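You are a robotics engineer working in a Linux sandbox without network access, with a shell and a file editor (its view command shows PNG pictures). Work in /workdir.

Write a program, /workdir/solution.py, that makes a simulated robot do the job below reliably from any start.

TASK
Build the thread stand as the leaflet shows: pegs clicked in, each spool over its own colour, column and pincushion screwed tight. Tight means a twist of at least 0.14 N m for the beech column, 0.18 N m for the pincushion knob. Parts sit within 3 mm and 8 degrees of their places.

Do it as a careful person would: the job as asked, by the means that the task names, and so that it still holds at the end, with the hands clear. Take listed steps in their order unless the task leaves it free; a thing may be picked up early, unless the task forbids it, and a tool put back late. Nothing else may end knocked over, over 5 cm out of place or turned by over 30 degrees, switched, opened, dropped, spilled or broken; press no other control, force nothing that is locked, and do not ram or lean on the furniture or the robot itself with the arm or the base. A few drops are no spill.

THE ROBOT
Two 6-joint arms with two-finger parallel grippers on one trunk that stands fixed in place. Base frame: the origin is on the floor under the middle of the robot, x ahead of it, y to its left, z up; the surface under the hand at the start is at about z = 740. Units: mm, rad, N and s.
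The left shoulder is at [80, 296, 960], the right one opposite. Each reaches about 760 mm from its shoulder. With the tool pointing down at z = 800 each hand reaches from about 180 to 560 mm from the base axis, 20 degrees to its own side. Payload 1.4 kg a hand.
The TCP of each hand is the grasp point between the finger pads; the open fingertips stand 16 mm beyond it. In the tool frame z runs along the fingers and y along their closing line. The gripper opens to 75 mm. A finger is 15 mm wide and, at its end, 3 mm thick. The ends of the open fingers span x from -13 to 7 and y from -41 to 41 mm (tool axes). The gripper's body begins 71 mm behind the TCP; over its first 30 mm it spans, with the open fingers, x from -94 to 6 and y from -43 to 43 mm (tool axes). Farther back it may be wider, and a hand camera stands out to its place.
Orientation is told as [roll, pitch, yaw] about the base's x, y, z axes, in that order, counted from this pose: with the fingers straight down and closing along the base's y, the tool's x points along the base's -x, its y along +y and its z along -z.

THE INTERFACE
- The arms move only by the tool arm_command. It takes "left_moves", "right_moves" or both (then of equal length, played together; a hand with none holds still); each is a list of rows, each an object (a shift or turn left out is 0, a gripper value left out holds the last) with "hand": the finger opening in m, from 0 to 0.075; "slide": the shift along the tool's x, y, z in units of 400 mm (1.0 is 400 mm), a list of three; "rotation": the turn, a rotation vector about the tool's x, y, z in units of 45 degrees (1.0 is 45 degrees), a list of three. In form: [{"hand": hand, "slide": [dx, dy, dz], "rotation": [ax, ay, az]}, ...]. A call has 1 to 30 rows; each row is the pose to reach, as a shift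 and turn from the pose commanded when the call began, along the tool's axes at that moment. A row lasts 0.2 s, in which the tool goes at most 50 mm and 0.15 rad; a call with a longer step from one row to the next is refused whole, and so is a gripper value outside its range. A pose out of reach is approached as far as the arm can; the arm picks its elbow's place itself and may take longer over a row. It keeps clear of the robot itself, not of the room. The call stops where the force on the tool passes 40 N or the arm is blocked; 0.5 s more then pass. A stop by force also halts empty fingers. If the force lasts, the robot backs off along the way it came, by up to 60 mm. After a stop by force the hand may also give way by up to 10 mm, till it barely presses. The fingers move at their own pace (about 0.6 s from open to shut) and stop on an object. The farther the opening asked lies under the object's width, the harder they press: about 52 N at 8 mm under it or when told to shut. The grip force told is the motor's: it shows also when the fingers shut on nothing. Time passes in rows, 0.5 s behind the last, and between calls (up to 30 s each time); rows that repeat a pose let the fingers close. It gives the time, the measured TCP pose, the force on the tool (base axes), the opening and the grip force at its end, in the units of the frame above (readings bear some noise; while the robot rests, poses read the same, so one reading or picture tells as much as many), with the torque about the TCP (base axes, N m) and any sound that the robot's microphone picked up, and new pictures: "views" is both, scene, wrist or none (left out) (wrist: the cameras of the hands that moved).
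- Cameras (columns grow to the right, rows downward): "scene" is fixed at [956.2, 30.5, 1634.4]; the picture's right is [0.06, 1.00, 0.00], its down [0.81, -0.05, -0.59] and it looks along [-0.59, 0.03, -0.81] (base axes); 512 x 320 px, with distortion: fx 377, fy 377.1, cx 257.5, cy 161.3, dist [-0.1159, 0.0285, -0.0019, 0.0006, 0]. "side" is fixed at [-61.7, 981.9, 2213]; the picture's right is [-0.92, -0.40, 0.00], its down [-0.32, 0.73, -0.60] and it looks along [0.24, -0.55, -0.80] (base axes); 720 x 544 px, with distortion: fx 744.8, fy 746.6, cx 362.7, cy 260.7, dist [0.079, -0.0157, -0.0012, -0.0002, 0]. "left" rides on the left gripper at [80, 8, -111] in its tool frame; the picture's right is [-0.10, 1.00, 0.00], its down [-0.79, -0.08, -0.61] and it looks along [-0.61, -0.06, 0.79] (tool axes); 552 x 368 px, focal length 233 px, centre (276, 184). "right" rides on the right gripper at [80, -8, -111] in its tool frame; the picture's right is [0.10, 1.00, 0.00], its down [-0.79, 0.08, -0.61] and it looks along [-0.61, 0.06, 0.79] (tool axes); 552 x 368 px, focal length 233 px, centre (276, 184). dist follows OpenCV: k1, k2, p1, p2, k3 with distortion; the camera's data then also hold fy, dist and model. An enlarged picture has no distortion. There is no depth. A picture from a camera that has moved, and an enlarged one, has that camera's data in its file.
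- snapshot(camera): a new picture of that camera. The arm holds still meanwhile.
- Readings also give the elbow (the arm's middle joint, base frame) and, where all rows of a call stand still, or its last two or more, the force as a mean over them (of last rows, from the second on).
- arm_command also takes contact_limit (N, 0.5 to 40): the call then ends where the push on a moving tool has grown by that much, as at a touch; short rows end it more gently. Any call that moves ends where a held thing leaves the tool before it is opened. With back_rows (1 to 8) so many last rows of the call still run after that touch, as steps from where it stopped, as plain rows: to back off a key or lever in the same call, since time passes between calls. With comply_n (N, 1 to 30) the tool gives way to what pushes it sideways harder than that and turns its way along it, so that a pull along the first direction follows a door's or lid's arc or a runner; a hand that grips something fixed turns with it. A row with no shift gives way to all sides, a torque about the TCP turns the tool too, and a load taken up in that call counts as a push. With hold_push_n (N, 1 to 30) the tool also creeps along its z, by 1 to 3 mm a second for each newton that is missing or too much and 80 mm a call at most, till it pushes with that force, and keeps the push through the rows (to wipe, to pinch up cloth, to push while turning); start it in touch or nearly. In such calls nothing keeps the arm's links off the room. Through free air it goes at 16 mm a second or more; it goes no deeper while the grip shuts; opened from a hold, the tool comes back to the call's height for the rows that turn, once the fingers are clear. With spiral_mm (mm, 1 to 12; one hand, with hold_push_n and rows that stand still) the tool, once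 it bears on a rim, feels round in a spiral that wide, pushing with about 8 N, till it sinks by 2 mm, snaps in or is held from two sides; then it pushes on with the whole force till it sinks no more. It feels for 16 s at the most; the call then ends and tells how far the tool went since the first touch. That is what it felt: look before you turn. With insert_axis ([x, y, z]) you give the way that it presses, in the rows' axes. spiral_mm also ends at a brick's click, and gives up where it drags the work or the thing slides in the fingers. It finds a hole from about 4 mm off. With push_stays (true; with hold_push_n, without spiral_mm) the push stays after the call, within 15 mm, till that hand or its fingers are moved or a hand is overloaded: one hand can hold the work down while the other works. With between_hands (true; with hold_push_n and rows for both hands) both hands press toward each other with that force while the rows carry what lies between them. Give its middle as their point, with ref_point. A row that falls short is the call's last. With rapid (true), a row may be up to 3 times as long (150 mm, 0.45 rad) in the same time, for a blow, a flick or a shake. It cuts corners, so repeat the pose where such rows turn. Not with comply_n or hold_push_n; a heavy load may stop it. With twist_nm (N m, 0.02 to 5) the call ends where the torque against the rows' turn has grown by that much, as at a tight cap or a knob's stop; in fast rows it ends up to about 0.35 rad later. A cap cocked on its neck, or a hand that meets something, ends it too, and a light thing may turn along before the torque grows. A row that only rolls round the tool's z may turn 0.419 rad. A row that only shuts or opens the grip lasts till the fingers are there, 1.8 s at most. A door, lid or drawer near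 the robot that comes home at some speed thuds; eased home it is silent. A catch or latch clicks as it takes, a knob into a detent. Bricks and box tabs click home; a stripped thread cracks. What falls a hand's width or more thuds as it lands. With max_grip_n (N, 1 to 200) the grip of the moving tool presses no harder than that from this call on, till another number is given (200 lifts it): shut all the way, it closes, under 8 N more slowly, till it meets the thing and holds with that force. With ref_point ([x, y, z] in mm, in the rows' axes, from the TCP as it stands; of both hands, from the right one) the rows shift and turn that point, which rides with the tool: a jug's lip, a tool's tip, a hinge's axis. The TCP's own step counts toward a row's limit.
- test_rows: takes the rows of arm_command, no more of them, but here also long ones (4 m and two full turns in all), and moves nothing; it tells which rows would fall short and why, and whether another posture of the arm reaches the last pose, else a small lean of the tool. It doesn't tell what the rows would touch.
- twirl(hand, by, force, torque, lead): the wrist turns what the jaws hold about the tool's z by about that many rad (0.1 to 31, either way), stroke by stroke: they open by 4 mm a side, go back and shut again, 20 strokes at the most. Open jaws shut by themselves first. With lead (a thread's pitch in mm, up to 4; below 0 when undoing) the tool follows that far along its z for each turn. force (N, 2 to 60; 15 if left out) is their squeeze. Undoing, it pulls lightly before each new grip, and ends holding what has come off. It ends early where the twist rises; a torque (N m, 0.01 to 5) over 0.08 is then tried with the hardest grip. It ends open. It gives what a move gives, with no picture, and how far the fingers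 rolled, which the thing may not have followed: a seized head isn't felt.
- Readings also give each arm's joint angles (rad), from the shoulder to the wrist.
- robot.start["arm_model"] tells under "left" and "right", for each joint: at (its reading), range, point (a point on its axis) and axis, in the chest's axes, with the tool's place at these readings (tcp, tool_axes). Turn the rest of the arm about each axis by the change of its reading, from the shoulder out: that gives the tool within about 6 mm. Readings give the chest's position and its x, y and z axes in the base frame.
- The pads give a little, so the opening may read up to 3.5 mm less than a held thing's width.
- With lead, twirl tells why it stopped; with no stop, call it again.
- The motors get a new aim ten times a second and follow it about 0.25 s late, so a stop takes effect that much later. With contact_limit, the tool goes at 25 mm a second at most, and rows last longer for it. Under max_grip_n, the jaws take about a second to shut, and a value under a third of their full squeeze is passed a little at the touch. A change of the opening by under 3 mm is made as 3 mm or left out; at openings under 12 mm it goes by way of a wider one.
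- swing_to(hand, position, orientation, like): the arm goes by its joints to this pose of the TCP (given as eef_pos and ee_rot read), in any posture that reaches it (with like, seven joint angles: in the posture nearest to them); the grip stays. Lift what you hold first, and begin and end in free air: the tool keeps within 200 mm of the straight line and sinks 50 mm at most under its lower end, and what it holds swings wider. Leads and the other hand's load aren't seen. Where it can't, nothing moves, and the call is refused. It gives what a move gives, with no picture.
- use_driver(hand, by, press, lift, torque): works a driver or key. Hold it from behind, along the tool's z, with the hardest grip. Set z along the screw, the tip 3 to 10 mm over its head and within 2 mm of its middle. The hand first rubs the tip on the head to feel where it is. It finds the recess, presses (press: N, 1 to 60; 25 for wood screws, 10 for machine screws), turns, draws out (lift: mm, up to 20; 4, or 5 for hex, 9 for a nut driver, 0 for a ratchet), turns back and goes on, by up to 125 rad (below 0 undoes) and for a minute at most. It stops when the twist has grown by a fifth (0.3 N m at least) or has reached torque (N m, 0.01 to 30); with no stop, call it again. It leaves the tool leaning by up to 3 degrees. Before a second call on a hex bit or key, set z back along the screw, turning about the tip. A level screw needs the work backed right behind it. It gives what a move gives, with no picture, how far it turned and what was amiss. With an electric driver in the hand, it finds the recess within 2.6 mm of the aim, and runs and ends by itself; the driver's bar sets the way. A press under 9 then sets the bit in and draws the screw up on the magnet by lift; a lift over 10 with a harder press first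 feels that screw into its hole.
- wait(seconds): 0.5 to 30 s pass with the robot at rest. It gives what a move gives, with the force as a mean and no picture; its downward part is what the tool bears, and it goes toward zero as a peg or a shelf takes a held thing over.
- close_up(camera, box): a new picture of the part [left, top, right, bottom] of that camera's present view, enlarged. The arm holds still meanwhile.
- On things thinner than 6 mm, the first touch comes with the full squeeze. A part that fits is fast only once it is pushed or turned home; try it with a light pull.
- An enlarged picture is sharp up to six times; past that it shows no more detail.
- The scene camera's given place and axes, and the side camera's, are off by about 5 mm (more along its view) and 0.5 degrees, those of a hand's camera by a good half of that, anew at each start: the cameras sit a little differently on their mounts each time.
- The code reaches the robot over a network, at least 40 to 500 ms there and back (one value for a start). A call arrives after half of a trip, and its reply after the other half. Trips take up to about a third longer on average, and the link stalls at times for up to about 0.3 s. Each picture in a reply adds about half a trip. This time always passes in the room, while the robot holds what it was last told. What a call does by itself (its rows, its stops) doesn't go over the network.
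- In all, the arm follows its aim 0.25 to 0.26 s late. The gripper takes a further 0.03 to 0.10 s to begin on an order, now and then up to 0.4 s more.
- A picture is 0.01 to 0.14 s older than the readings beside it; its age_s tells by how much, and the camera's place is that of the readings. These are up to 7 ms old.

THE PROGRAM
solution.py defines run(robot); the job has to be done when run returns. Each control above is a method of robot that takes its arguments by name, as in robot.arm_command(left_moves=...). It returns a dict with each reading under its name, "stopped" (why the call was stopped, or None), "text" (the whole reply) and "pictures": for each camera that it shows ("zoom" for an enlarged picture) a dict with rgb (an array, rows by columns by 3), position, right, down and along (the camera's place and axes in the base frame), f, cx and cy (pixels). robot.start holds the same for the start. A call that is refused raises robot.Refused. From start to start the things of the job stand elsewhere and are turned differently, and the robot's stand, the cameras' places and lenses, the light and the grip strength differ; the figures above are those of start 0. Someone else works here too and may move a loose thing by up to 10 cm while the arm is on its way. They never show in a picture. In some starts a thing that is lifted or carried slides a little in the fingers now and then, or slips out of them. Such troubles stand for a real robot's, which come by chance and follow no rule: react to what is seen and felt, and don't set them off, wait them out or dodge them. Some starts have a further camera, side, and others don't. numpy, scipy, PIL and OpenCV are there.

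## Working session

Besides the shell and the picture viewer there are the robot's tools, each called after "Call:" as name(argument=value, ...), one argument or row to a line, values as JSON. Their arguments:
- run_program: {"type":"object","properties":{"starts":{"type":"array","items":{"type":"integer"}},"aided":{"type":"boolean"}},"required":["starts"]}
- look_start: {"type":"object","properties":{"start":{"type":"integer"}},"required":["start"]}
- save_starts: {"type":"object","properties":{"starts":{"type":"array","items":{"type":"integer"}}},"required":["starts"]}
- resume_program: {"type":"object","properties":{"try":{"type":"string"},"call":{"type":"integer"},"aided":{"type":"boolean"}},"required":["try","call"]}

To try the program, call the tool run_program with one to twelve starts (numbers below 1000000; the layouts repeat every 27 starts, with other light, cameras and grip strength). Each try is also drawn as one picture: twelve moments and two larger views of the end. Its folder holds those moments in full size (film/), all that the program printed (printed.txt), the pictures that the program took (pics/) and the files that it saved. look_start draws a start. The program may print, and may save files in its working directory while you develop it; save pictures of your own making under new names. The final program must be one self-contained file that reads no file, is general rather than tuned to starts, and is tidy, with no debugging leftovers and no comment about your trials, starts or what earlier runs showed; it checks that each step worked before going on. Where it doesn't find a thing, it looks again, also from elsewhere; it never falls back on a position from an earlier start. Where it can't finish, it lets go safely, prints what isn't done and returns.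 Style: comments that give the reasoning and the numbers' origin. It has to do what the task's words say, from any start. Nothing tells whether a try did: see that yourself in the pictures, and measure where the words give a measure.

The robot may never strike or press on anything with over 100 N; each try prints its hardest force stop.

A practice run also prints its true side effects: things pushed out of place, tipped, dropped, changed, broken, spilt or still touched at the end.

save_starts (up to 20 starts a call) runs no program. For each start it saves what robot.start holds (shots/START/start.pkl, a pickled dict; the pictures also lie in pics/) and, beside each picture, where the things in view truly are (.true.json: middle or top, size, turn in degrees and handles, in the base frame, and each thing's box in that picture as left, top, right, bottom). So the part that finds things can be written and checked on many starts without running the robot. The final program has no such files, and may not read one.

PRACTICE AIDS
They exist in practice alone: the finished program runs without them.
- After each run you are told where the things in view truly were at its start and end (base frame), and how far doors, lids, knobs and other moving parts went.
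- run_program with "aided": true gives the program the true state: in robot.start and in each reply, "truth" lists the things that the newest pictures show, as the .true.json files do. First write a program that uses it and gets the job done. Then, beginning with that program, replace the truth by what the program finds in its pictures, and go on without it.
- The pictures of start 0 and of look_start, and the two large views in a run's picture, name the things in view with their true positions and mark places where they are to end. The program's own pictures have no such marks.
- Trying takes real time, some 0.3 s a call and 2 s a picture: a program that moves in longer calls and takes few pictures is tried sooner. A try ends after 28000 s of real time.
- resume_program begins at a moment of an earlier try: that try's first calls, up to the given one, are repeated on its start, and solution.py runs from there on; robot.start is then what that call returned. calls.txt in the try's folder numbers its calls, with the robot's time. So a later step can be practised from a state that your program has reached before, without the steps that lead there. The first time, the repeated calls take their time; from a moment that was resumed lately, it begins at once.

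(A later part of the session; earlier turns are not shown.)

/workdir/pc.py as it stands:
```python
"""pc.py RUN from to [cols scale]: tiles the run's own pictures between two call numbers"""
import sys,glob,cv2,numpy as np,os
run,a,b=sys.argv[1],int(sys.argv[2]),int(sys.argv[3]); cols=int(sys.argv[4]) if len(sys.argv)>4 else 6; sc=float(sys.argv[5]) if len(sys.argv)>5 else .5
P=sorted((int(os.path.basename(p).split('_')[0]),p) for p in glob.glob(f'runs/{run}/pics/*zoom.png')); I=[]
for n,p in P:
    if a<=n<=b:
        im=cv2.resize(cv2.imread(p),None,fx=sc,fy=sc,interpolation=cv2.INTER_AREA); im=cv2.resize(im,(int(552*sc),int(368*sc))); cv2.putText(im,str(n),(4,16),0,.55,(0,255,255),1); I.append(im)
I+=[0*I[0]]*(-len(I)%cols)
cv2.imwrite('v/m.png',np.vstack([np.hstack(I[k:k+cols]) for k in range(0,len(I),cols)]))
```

View /workdir/v/m.png

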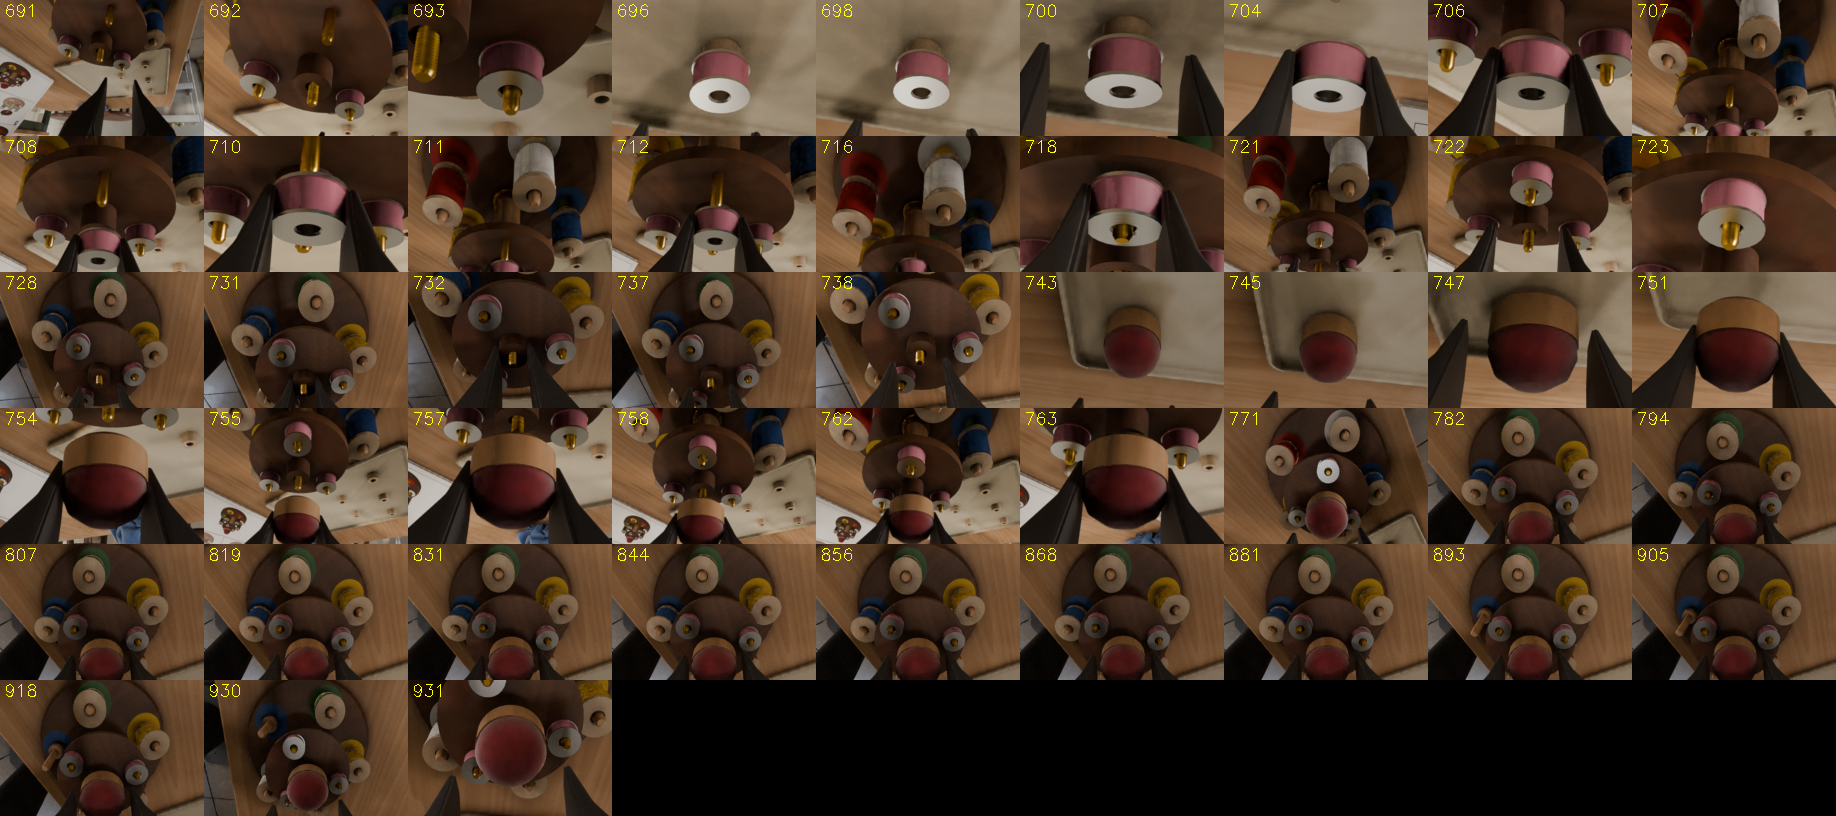

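```bash
cd /workdir && python3 pc.py 033_start119 844 905 3 1.1; grep -n "" runs/033_start119/calls.txt | sed -n 805,850p | cut -c1-80; cat runs/033_start119/pics/881_zoom.json; ls runs/033_start119
```

```text
805:805 1947.2 s arm_command
806:806 1947.7 s close_up
807:807 1955.6 s arm_command
808:808 1958.6 s arm_command
809:809 1960.4 s arm_command
810:810 1963.2 s arm_command
811:811 1966.0 s arm_command
812:812 1968.8 s arm_command
813:813 1971.6 s arm_command
814:814 1974.4 s arm_command
815:815 1977.2 s arm_command
816:816 1978.6 s arm_command
817:817 1980.4 s arm_command
818:818 1980.9 s close_up
819:819 1988.8 s arm_command
820:820 1991.9 s arm_command
821:821 1993.7 s arm_command
822:822 1996.5 s arm_command
823:823 1999.4 s arm_command
824:824 2002.2 s arm_command
825:825 2005.0 s arm_command
826:826 2007.8 s arm_command
827:827 2010.5 s arm_command
828:828 2012.0 s arm_command
829:829 2013.9 s arm_command
830:830 2014.4 s close_up
831:831 2022.4 s arm_command
832:832 2025.4 s arm_command
833:833 2027.2 s arm_command
834:834 2030.0 s arm_command
835:835 2032.8 s arm_command
836:836 2035.6 s arm_command
837:837 2038.4 s arm_command
838:838 2041.2 s arm_command
839:839 2044.0 s arm_command
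840:840 2045.4 s arm_command
841:841 2047.2 s arm_command
842:842 2047.7 s close_up
843:843 2055.4 s arm_command
844:844 2058.4 s arm_command
845:845 2060.2 s arm_command
846:846 2062.9 s arm_command
847:847 2065.8 s arm_command
848:848 2068.6 s arm_command
849:849 2071.4 s arm_command
850:850 2074.2 s arm_command
{"position": [458.5, 191.8, 994.5], "right": [0.9034, -0.4271, 0.0366], "down": [-0.3512, -0.6885, 0.6345], "along": [-0.2458, -0.5861, -0.7721], "f": 426.7, "cx": 278.7, "cy": 336.9, "age_s": 0.046}calls.txt
film
film.png
pics
printed.txt
solution.py
```

View /workdir/v/m.png

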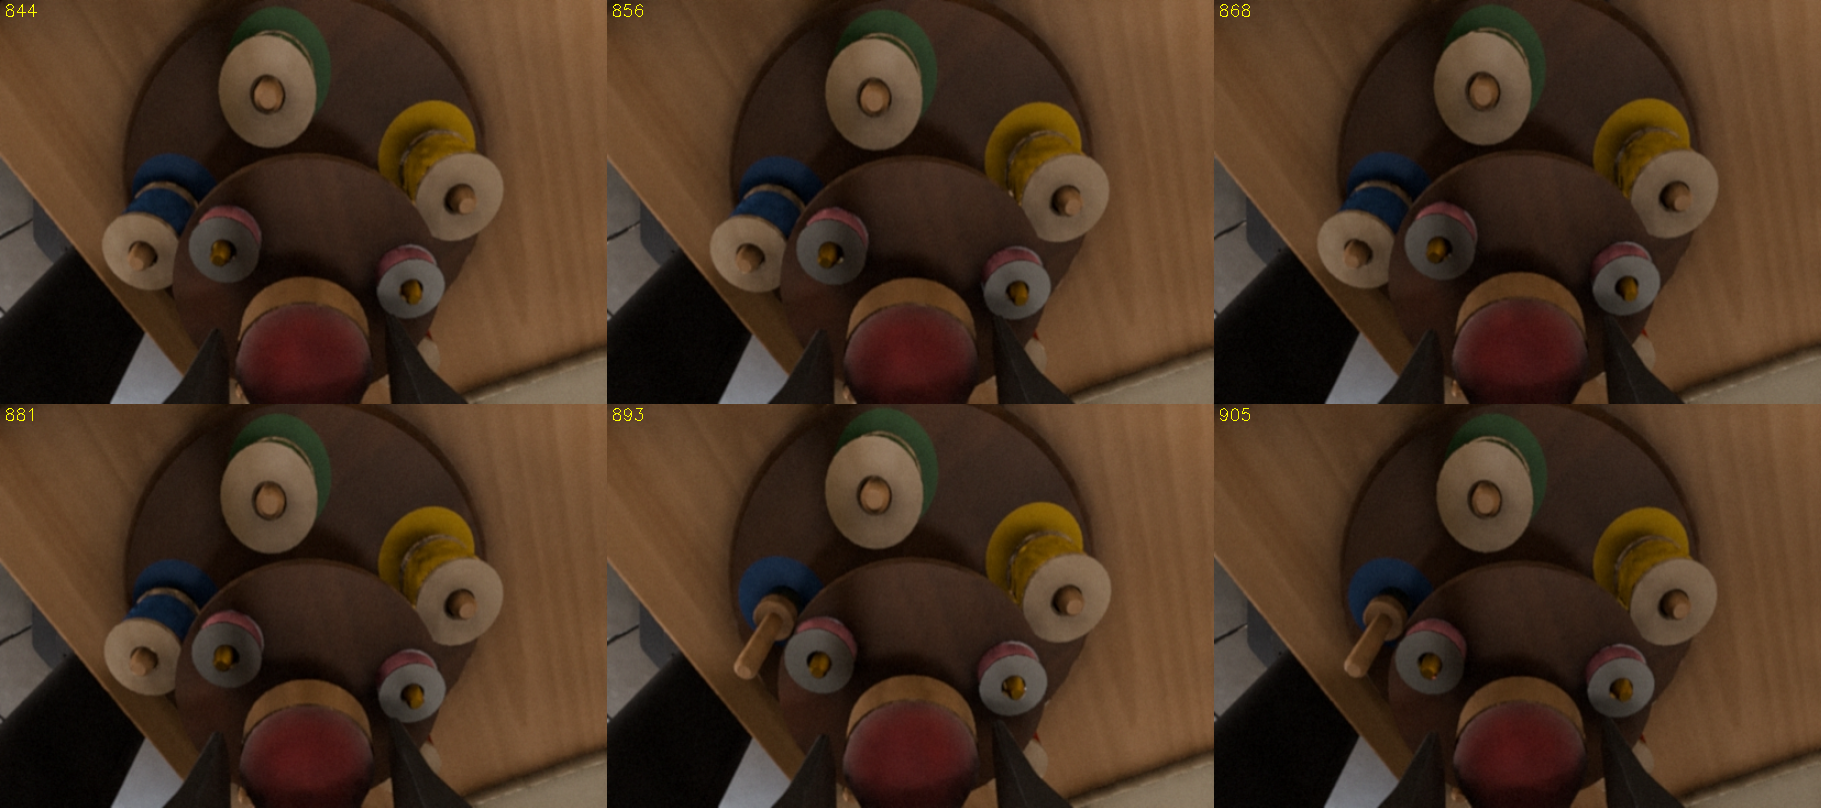

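```bash
cd /workdir && cat src/p5*.py src/p6*.py
```

```text
# ---------------------------------------------------------------------------------------- the work place

class Bench:
    """The two arms and what is known to stand before them."""

    CHEST, LEDGE = 130.0, (165.0, 875.0)     # how far ahead the robot's own front reaches; and its ledge, and how high
    SIGHT = np.array([-np.sin(0.3), 0, np.cos(0.3)])   # the middle of the camera's sector that the fingers leave free
    # The share of a model's edges that a picture has to bear out. Things that are there reach 0.45 to 0.8.
    CREDIBLE = 0.4

    def __init__(self, robot):
        self.Refused = robot.Refused
        self.surveyed = self.clear = False
        self.calibration = Calibration()
        self.arms = [Arm(robot, side, self.calibration) for side in ("left", "right")]
        self.arms[1].partner, self.arms[0].partner = self.arms
        self.base = Thing(BASE, shift([430, 0, BASE.foot]))      # until it is found: in the middle of the arms' reach
        self.things = [self.base]
        self.discs = None                                        # the colours under the sockets
        self.working = None                                      # the arm that has the space
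        self.approached = np.eye(4)                              # where the tool last went to work
        self.mishaps = []                                        # those such poses at which the work went wrong
        self.vacant = []                                         # flat places that parts have been taken from
        self.heft = 7.5                                          # the upward pull with which the base is turned
        self.leaflet = np.inf                                    # how far ahead the leaflet may begin
        # The hands travel above this: at first above the tallest part, the column.
        self.floor = TRAY + COLUMN.shape.top

    def solids(self, *without):
        return np.vstack([np.zeros((0, 5))] + [thing.solids() for thing in self.things if thing not in without])

    @property
    def stand(self):
        """The base and all that has been mounted on it."""
        return [thing for thing in self.things if thing.mounted or thing is self.base]

    @property
    def top(self):
        """How high the stand reaches as it now is."""
        return max(thing.solids()[:, 4].max() for thing in self.stand)

    @property
    def free_arms(self):
        return [arm for arm in self.arms if not arm.held]

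    # ---- moving about

    def clearance(self, tools, points, solids, floor=TRAY):
        """How near points that ride with the tool come to anything, for each of the tool's poses."""
        cloud = carry(tools, points)
        # The fingertips have to go down to the table; the rest stays above the trays' rims.
        floor = floor + np.interp(points[:, 2], (-10, 10), (8, -15))
        room = np.min([cloud[..., 2] - floor, cloud[..., 0] - self.CHEST,
                       (cloud[..., ::2] - self.LEDGE).max(-1)], (0, -1))
        low, high = cloud.reshape(-1, 3).min(0) - 30, cloud.reshape(-1, 3).max(0) + 30
        near = ((solids[:, :2] + solids[:, 2:3] > low[:2]) & (solids[:, :2] - solids[:, 2:3] < high[:2])).all(1)
        near &= (solids[:, 4] > low[2]) & (solids[:, 4] > solids[:, 3])
        return np.minimum(room, gap(cloud, solids[near]))

    def overhang(self, tools):
        """How far the hand reaches into the leaflet's space at each pose. The leaflet leans back by 30 degrees."""
        corners = carry(tools, np.vstack([grid(*limits) for limits in BOXES] + [pad(0)]))
        return np.maximum(corners[..., 0] - 0.5 * (corners[..., 2] - TABLE) - self.leaflet, 0).max(-1)

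    @staticmethod
    def bulk(arm, opening):
        """Points all over a hand and what it holds, in the tool's axes."""
        points = hand_points(opening)
        return np.vstack([points, carry(arm.held.own, arm.held.kind.shape.rims())]) if arm.held else points

    def park(self, arm):
        self.travel(arm, shift([270, 470 * arm.sign, 980]) @ hand_turn(0.7 * arm.sign, 0))

    def use(self, arm):
        """Gives the space to this arm: the other one goes out to its own side."""
        if self.working is not arm:
            self.park(self.arms[arm is self.arms[0]])
            self.working = arm

    def travel(self, arm, pose, opening=None):
        """Takes the tool up, across and down to a pose, high enough to pass everything by 25 mm."""
        points, solids = self.bulk(arm, max(arm.opening, opening or 0)), self.solids(arm.held)
        ends = np.array([arm.q, arm.joints(pose)])
        # On the way the elbow stays well bent, or else no straighter than at the nearer end.
        bends = np.interp(range(40), (7, 12, 27, 32),
                          np.insert(np.clip(ends[:, ELBOW] - STRAIGHT, 0.18, 0.5), 1, (0.5, 0.5)))
        ends = unfold(ends)
        heights = np.array([arm.tool()[2, 3], pose[2, 3]])
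        ways = []
        for rise in (0, 15, 30, 50, 75, 100, 135, 170):
            tops = ends + np.outer(heights.max() + rise - heights, np.eye(6)[2])
            way = np.vstack([np.linspace(ends[0], tops[0], 8), np.linspace(*tops, 24),
                             np.linspace(tops[1], ends[1], 8)])
            way = np.clip(fold(way, least_bend=bends), LOWEST + 0.05, HIGHEST - 0.05)
            ways.append((self.clearance(arm.tool(way[8:-8]), points, solids, self.floor).min(), way))
            if ways[-1][0] >= 25:
                break
        way = max(ways, key=lambda one: one[0])[1]
        steps = difference(chain(way[1:]), chain(way[:-1]))
        length = np.r_[0, np.cumsum(np.maximum(norm(steps[:, :3], axis=1), 320 * norm(steps[:, 3:], axis=1)) + 1e-6)]
        marks = length[-1] * ease(int(length[-1] / 26) + 4)
        arm.glide(np.array([np.interp(marks, length, angles) for angles in way.T]).T, opening)

    def approach(self, arm, pose, opening=None):
        """Takes a hand to the pose from which it is to go down and work."""
        self.use(arm)
        self.approached = pose
        self.travel(arm, pose, opening)

    def viewpoint(self, arm, target, distance, yaw=0.0, lean=0.2):
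        """The pose nearest to the wished one from which the hand camera has the target in free sight.

        yaw counts from the line between the arm's shoulder and the target.
        """
        options = grid(span(2.1, 0.15), np.arange(-0.5, 0.75, 0.1), distance * np.array([0.85, 1, 1.2, 1.45]))
        outward = target - arm.mount[:3, 3]
        turns = hand_turn(np.arctan2(outward[1], outward[0]) + options[:, 0], options[:, 1])
        tools = shift(target) @ turns @ shift(-np.outer(options[:, 2], self.SIGHT) - arm.lens[:3, 3])
        cost = abs(options[:, 0] - yaw) + 2 * abs(options[:, 1] - lean) + 3 * abs(np.log(options[:, 2] / distance))
        cost[(arm.margin(tools) < 0.05) | (self.overhang(tools) > 0)] = np.inf
        points, solids = self.bulk(arm, arm.WIDEST), self.solids(arm.held)
        for index in np.argsort(cost)[:np.isfinite(cost).sum()]:
            if self.clearance(tools[index], points, solids, self.floor) > 25:
                return tools[index]
        raise Setback(f"the {arm.side} hand can't get a view of {np.round(target)}")

    def face(self, arm, target, distance, yaw=0.0, lean=0.2):
        """Takes a hand's camera to where it sees a target."""
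        self.use(arm)
        self.travel(arm, self.viewpoint(arm, target, distance, yaw, lean), None if arm.held else arm.WIDEST)

    def nearest_arm(self, place):
        return min(self.arms, key=lambda arm: norm(place - arm.mount[:3, 3]) - 60 * (arm is self.working))

    # ---- looking at a thing

    def look(self, arm, thing, around):
        """A picture that holds a thing and so many millimetres round it."""
        shape = thing.kind.shape
        ring = circle(shape.radius + around, 8)
        ends = (shape.solids[:, 3].min() - (0 if thing.upright else around),
                shape.top + (0 if thing.upright else around))
        return View.take(arm, carry(thing.pose, np.vstack([np.c_[ring, np.full(8, z)] for z in ends])))

    def bar(self, kind):
        """Pale flanges on a tray, and velvet in the hand's shadow, score less; but little else looks like them."""
        return self.CREDIBLE - 0.06 * (kind in (SPOOL, CUSHION))

    def credible(self, view, kind, sighting):
        """Whether a sighting is good enough to act on."""
        if kind is BASE:
            # Each part on it adds its own play, so right and wrong fits alike score less as the stand grows.
            return sighting.support > max(0.46 - 0.014 * len(self.stand), 0.25) and sighting.coverage > 0.08
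        if sighting.support < self.bar(kind) or sighting.coverage < 0.25:
            return False
        return befits(view.band_hue(kind, sighting.pose, None), kind, sighting.pose)

    def sight_fingers(self, arm):
        """Ties the camera to the open fingertips; its place on the hand is given only to about 3 mm."""
        view = View.take(arm, carry(arm.pose, grid([0], (-55, 55), (25, -15))))
        view.faces = []
        offsets = grid(span(7, 1.25), span(7, 1.25), span(12, 3)) @ view.camera[:3, :3].T
        sighting = search(view, Fingertips(arm.opening), [view.tool], offsets, spread(5, 0.005), None)
        shown = carry(inv(view.camera) @ sighting.pose, pad(0)[None])
        note("   fingers", arm.side, "%.2f" % sighting.support, carry(inv(view.tool) @ sighting.pose, pad(0)[None]) - pad(0))  #dev
        if sighting.support > 0.6:
            self.calibration.update(arm.slots, lambda errors: (carry(arm.true_lens(errors), shown) - pad(0))[:, 0],
                                    0.4 ** 2 * np.eye(3))

    def sight_base(self, view, radius):
        """Looks for the base, with all that has been mounted on it, within a radius of where it was.

        A narrow search leaves it turned as it was: often little more than its round rim is in the picture.
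        """
        shape, pose = Shape.of(self.stand, self.base.pose), self.base.pose
        step, tilt = 2.5 / sharpness(shape), min(radius / 1000, 0.06)
        return search(view, shape, pose @ about(Z, span(min(radius / 250, np.pi / 5), 0.16)),
                      grid(span(radius, step), span(radius, step), span(radius / 10, 4 * step)),
                      spread((radius / 2, radius / 2, radius / 4), (tilt, tilt, radius / 400)),
                      self.solids(*self.stand), pose)

    def spot_base(self, arm, radius):
        """Measures the base from where the hand is. Returns False if it isn't where it was."""
        view = self.look(arm, self.base, radius)
        sighting = self.sight_base(view, radius)
        seen(view, "base", self.base, sighting)  #dev
        return self.credible(view, BASE, sighting) and self.learn(view, self.base, sighting)

    def spot(self, arm, thing, radius):
        """Measures a loose part from where the hand is. Returns False if it isn't where it was."""
        view, shape = self.look(arm, thing, radius + 4).suited(thing.kind, thing.pose)
        step = 2.5 / sharpness(shape)
        spreads = spread((20, 20, 5), (0.03, 0.03, 0.2) if thing.upright else 0.15)
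        sighting = search(view, shape, [thing.pose], grid(span(radius, step), span(radius, step), [0]), spreads,
                          self.solids(thing), sides=thing.kind.sides)
        seen(view, "spot", thing, sighting)  #dev
        if not self.credible(view, thing.kind, sighting):
            return False
        thing.colour = thing.colour or view.colour(thing.kind, sighting.pose, self.solids(thing))
        return self.learn(view, thing, sighting)

    def inspect(self, arm, part, high=0.0):
        """Measures a mounted part. It has a millimetre of play on its pin, and may stand up to high mm too high.

        Returns how far it stands above its seat, or None if it doesn't show there.
        """
        view, kind = self.look(arm, part, 6 + high / 2), part.kind
        group = [thing for thing in self.things if part in (thing, thing.host)]     # the shelf goes with its bobbins
        home = part.host.pose @ shift(part.home[:3, 3]) @ about(Z, yaw_of(part.own))
        ray = (part.middle - view.eye) / norm(part.middle - view.eye)
        sighting = search(view, Shape.of(group, part.pose), [home],
                          grid(span(3, 1), span(3, 1), np.arange(0, high + 1, 1.5)),
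                          spread((1, 1, 0.7 + high), 0.02) + np.pad(np.outer(5 * ray, 5 * ray), (0, 3)),
                          self.solids(*group), home, sides=kind.sides)
        seen(view, "inspect", part, sighting)  #dev
        # The picture leaves the distance in doubt by about 1.5 mm. That the part is on its pin, within
        # 0.6 mm as a rule, narrows this down; and if it is home, its seat's height settles it.
        offset = (sighting.pose - home)[:3, 3]
        likely = offset - ray * (offset[:2] @ ray[:2]) / (ray[:2] @ ray[:2] + (0.6 / 1.5) ** 2)
        if sighting.support < self.CREDIBLE - 0.05 or sighting.coverage < 0.3 or norm(likely[:2]) > 4:
            return None
        if not kind.twist:
            part.pose = shift(-ray * offset[2] / ray[2] if likely[2] < HOME else likely - offset) @ sighting.pose
        return likely[2]

    def gauge(self, arm):
        """Measures how the part sits in the fingers.

        It can swing about the closing line, and slide along its axis or across the pads. A slight shift across
        looks much like the other two together, most of all on a peg. So a new pose has to fit better than
        the old one, and far better if it has such a shift.
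        """
        part, shape = arm.held, arm.held.kind.shape
        view, solids = self.look(arm, part, 12), self.solids(part)
        pose, pivot = part.pose, carry(view.tool, pad(0)[None])[0]
        along, closing = pose[:3, 2], view.tool[:3, 1]
        across, lever = np.cross(closing, along), pose[:3, 3] - pivot
        old = best = view.reduced(pivot, 4.5).fit(shape, pose, spread(0.01, 0.0001), solids, (3,))
        if old.coverage < 0.2:                       # the stand hides it
            return
        for slide, aside, swings, gain in ((3, 0.3, span(0.05, 0.0125), 0.04), (18, 7, span(0.6, 0.05), 0.18)):
            bar = max((best if part.kind is PEG else old).support + gain, best.support + 0.04)
            if bar < 0.7:
                modes = np.array([np.r_[min(aside, 3) * across, 0, 0, 0], np.r_[0.3 * closing, 0, 0, 0],
                                  np.r_[2 * along, 0, 0, 0], np.r_[0, 0, 0, 0.1 * along],
                                  0.02 * np.r_[np.cross(closing, lever), closing],
                                  0.002 * np.r_[np.cross(across, lever), across]])
                sighting = search(view, shape, shift(pivot) @ about(closing, swings) @ shift(-pivot) @ pose,
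                                  grid(span(slide, 1), span(aside, 1)) @ (along, across),
                                  modes.T @ modes, solids, tries=min(slide, 8))
                if sighting.support > bar and sighting.coverage > 0.7 * old.coverage:
                    best = sighting
        seen(view, "held", part, best)  #dev
        if best.support < 0.25:
            raise Setback(f"the {part} doesn't show in the fingers")
        part.pose = best.pose

    def learn(self, view, thing, sighting):
        """Takes a thing's pose from a sighting; one that stands upright also corrects the calibration."""
        if tilt_of(sighting.pose) > 0.1 and thing is not self.base:
            thing.pose, thing.slots = sighting.pose if thing.kind.sides else unspun(sighting.pose), None
            return True
        arm, calibration = view.arm, self.calibration
        relative = inv(view.camera) @ sighting.pose
        # The distance comes from the size in the picture, and the models' radii are good to about 0.1 mm.
        ray = sighting.pose[:3, 3] - view.eye
        noise = 4 * sighting.covariance + spread(0.0, 0.3 / thing.kind.shape.radius)
        noise[:3, :3] += np.outer(ray, ray) * (0.12 / thing.kind.shape.radius + 0.001) ** 2

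        def misfit(unknowns):
            errors, place = unknowns[:, :-4], unknowns[:, -4:]
            pose = arm.true_tool(errors, view.q) @ arm.true_lens(errors) @ relative
            return difference(pose, shift(place[:, :3]) @ about(Z, place[:, 3]))

        def update():
            return calibration.update(np.r_[arm.slots, thing.slots], misfit, noise + calibration.UNEXPLAINED)

        if thing.slots is None or not update():
            note("      new slots", thing, thing.slots is None)  #dev
            # A new thing, or one that has been moved: only its height is known. Loose parts stand on
            # the table or a tray, 4 mm apart.
            thing.slots = calibration.enrol([*sighting.pose[:2, 3], thing.kind.foot, yaw_of(sighting.pose)],
                                            [100, 100, 0.3 if thing.kind in (BASE, PEG) else 4, 1])
            if not update():
                note("      REJECTED", thing)  #dev
                thing.slots = None
                if thing is self.base:
                    return False
        for other in self.things:
            if other.slots is not None:
                other.pose = shift(calibration.state[other.slots[:3]]) @ about(Z, calibration.state[other.slots[3]])
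        # The next move starts from this very posture, so this sighting counts for more than the filter's
        # mean. The filter only lends it the height and the knowledge that the thing stands level.
        view.refresh()
        pose = view.camera @ relative
        if thing.slots is not None:
            level = shift([*pose[:2, 3], thing.place[2]]) @ about(Z, yaw_of(pose))
            doubt = np.diag([1.0 + calibration.covariance[thing.slots[2], thing.slots[2]], 0.003 ** 2, 0.003 ** 2])
            pose = displaced(pose, noise[:, 2:5] @ np.linalg.solve(noise[2:5, 2:5] + doubt,
                                                                   difference(level, pose)[2:5]))
        thing.pose = shift(pose[:3, 3]) @ about(Z, yaw_of(pose))
        return True


# ---------------------------------------------------------------------------------------- finding things

def disc_hues(bench, view):
    """The colours round the five sockets of the base; None where one is hidden."""
    pose, stand = bench.base.pose, bench.stand
    eye, solids = carry(inv(pose), view.eye[None])[0], Shape.of(stand, pose).solids
    rings = np.c_[circle(18.5, 24), np.zeros(24)] + SOCKETS[:, None]
    return [view.hue(carry(pose, ring[~blocked(ring, eye, solids)]), bench.solids(*stand)) for ring in rings]


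def orient(bench, view, sighting):
    """The base looks alike from five sides, but for its colours: turns a sighting to match them, if they show."""
    bench.base.pose = sighting.pose
    hues = disc_hues(bench, view)
    if bench.discs is None:
        if any(hue is None for hue in hues):
            return False
        distances = norm(np.array(hues)[:, None] - np.array(list(HUES.values())), axis=2)
        bench.discs = [list(HUES)[index] for index in linear_sum_assignment(distances ** 2)[1]]
    poses, mismatches = sighting.pose @ about(Z, np.arange(5) * 2 * np.pi / 5), []
    for bench.base.pose in poses:
        errors = [norm(hue - HUES[name]) for hue, name in zip(disc_hues(bench, view), bench.discs) if hue is not None]
        mismatches.append(np.mean(errors) if len(errors) > 1 else np.inf)
    note("   orient", np.round(100 * np.array(mismatches)))  #dev
    bench.base.pose = sighting.pose = poses[np.argmin(mismatches)]
    return np.isfinite(min(mismatches))


def find_base(bench, arm):
    """Searches the base round where it was."""
    base, last, floor = bench.base, bench.base.pose, bench.floor
    bench.floor = max(floor, bench.top + 15)                  # the stand may be anywhere
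    try:
        for aside, yaw in ((0, 0), (0, 0.8), (200, 0), (-200, 0), (0, -0.8)):
            base.pose = shift(aside * Y) @ last
            bench.face(arm, base.place, 400, yaw, 0.3)
            view = bench.look(arm, base, 150)
            sighting = bench.sight_base(view, 150)
            seen(view, "find", base, sighting)  #dev
            if (bench.credible(view, BASE, sighting) and orient(bench, view, sighting)
                    and bench.learn(view, base, sighting)):
                last = base.pose
                return
        raise Missing("the base can't be found")
    finally:
        base.pose, bench.floor = last, floor


def calibrate(bench, arm):
    """Shows an arm's camera the base from five very different postures, which brings out the arm's errors."""
    find_base(bench, arm)
    if np.isinf(bench.leaflet):
        bench.leaflet = bench.base.place[0] + 190          # it stands a hand's width or more behind the base
    for distance, yaw, lean in ((290, -1.1, 0), (290, 1.1, 0), (280, 0, -0.5), (300, 0, 0.55)):
        bench.face(arm, bench.base.place, distance, yaw, lean)
        bench.sight_fingers(arm)
        if not bench.spot_base(arm, 40):
            find_base(bench, arm)
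    hues = disc_hues(bench, bench.look(arm, bench.base, 0))
    # Yellow is left out: how much blue it shows depends on the exposure.
    casts = [hue - HUES[name] for hue, name in zip(hues, bench.discs) if hue is not None and name != "yellow"]
    arm.cast = arm.cast + np.median(casts or [(0, 0)], axis=0)


def overview(bench, arm, x, y, yaw=0.0):
    """A picture of the table 150 mm round a place."""
    target = np.array([x, y, TRAY])
    bench.face(arm, target, 360, yaw, 0.25)
    view = View.take(arm, np.c_[circle(150, 8), np.zeros(8)] + target)
    seen(view, "survey")  #dev
    return view


def overviews(bench, arm, yaw=0.0):
    """Overlapping pictures of all that an arm can reach on its half of the table."""
    for x, y in ((430, 90), (590, 90), (590, 290), (590, 490), (430, 490), (430, 290),
                 (280, 90), (280, 290), (280, 490)):
        try:
            if x < bench.leaflet + 50:
                yield overview(bench, arm, x, y * arm.sign, yaw)
        except Setback as setback:
            print(setback)


def candidates(bench, views, kinds, tilt, least):
    """What may be loose parts of these kinds in the views, the likeliest first."""
    found, solids = [], bench.solids()
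    for view in views:
        view.refresh()
        for kind in kinds:
            # Many a stretch of a tray's rim looks more like a lying part, at first, than wood on the wooden table does.
            for sighting in sweep(view, kind, kind.attitudes([tilt]), solids, 40 if tilt else kind.count + 2):
                hue = view.band_hue(kind, sighting.pose, solids)
                # The leaflet's pictures look like parts, too.
                if (sighting.quality > least and befits(hue, kind, sighting.pose)
                        and sighting.pose[0, 3] < bench.leaflet + 80):
                    found.append((sighting.quality,
                                  Thing(kind, sighting.pose, view.colour(kind, sighting.pose, solids))))
    return [thing for _, thing in sorted(found, key=lambda one: -one[0])]


def welcome(bench, thing):
    """Whether a part that has been sighted is one of those still missing, in a place that is free."""
    alike = [other for other in bench.things if other.kind is thing.kind and other.colour == thing.colour]
    missing = len(alike) < (1 if thing.kind is SPOOL else thing.kind.count)
    axis = carry(thing.pose, np.outer((0.2, 0.5, 0.8), thing.kind.shape.top * Z))
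    return missing and gap(axis, bench.solids()) > min(0.7 * thing.kind.shape.radius, 0.4 * thing.kind.width)


def survey(bench):
    """Calibrates both arms and notes all parts that stand upright. Each is looked at closely before it is taken."""
    views = []
    for arm in bench.arms[::-1]:
        calibrate(bench, arm)
        views.extend(overviews(bench, arm))
    # A peg is little more than two parallel lines, as a tray's rim or a chair's leg are; so it has to score higher.
    for thing in (candidates(bench, views, [PEG], 0.0, bench.CREDIBLE + 0.2)
                  + candidates(bench, views, [kind for kind in PARTS if kind is not PEG], 0.0, bench.CREDIBLE + 0.06)):
        thing.pose = shift(thing.place) @ about(Z, yaw_of(thing.pose))
        if thing.identified and welcome(bench, thing):
            bench.things.append(thing)
            note("found", thing, thing.place, truth_of(bench, thing))  #dev
    for kind in PARTS:
        while sum(thing.kind is kind for thing in bench.things) < kind.count and gather(bench, views, kind, None):
            pass
    bench.floor = TRAY + 30                                # above the trays' rims and whatever else may lie about
    bench.surveyed = True


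def confirm(bench, thing):
    """Takes close looks at a likely part, in whatever way it may stand, lean or lie. Two of them have to agree."""
    kind, arm, sighted = thing.kind, bench.nearest_arm(thing.place), False
    for yaw, lean in ((0.0, 0.15), (0.9, 0.4), (-0.9, 0.3)):
        middle = thing.middle
        try:
            bench.face(arm, middle, 220 + kind.shape.top / 2, yaw, lean)
        except Setback:
            continue
        if sighted and bench.spot(arm, thing, 8) and thing.identified:
            return True
        view = View.take(arm, middle + (max(kind.shape.radius, kind.shape.top / 2) + 16) * grid(*[(-1, 1)] * 3))
        view, shape = view.suited(kind, thing.pose)
        starts = shift([*middle[:2], TRAY - 1]) @ kind.attitudes([0.0, 0.4, 0.8, np.pi / 2])
        sighting = search(view, shape, [thing.pose, *starts], grid(span(12, 1.5), span(12, 1.5), [0]),
                          spread((10, 10, 6), 0.2), bench.solids(), tries=8, sides=kind.sides)
        seen(view, "confirm", thing, sighting)  #dev
        if sighting.support > bench.bar(kind) + 0.05 and bench.credible(view, kind, sighting):
            thing.colour = view.colour(kind, sighting.pose, bench.solids()) or thing.colour
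            sighted = bench.learn(view, thing, sighting)
        elif yaw and not sighted:
            break
    return False


def gather(bench, views, kind, colour):
    """Takes a close look at what may be a missing part in the views. Tells whether one that is wanted is found."""
    for tilt in [0.0, np.pi / 2] + [0.55] * (kind is BOBBIN):        # a bobbin may lean on a tray's rim
        tried = []
        for thing in candidates(bench, views, [kind], tilt, bench.bar(kind) - 0.1):
            if len(tried) < 3 and welcome(bench, thing) and all(norm(thing.middle - place) > 15 for place in tried):
                tried.append(thing.middle)
                if confirm(bench, thing) and welcome(bench, thing):
                    bench.things.append(thing)
                    note("hunted", thing, thing.place, np.degrees(tilt_of(thing.pose)), truth_of(bench, thing))  #dev
                    if colour in (None, thing.colour):
                        return True
    return False


def hunt(bench, kind, colour, near=None):
    """Searches for a missing part: round a place if one is given, then everywhere, then from other sides."""
    def rounds():
        if near is not None:
            for yaw in (0.0, 1.0):
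                yield [overview(bench, bench.nearest_arm(near), *near[:2], yaw)]
        for yaw in (0.0, 0.9):
            for arm in sorted(bench.arms, key=lambda arm: arm is not bench.working):
                yield list(overviews(bench, arm, yaw))

    if not any(gather(bench, views, kind, colour) for views in rounds()):
        raise Missing(f"no {Thing(kind, None, colour)} can be found")
```

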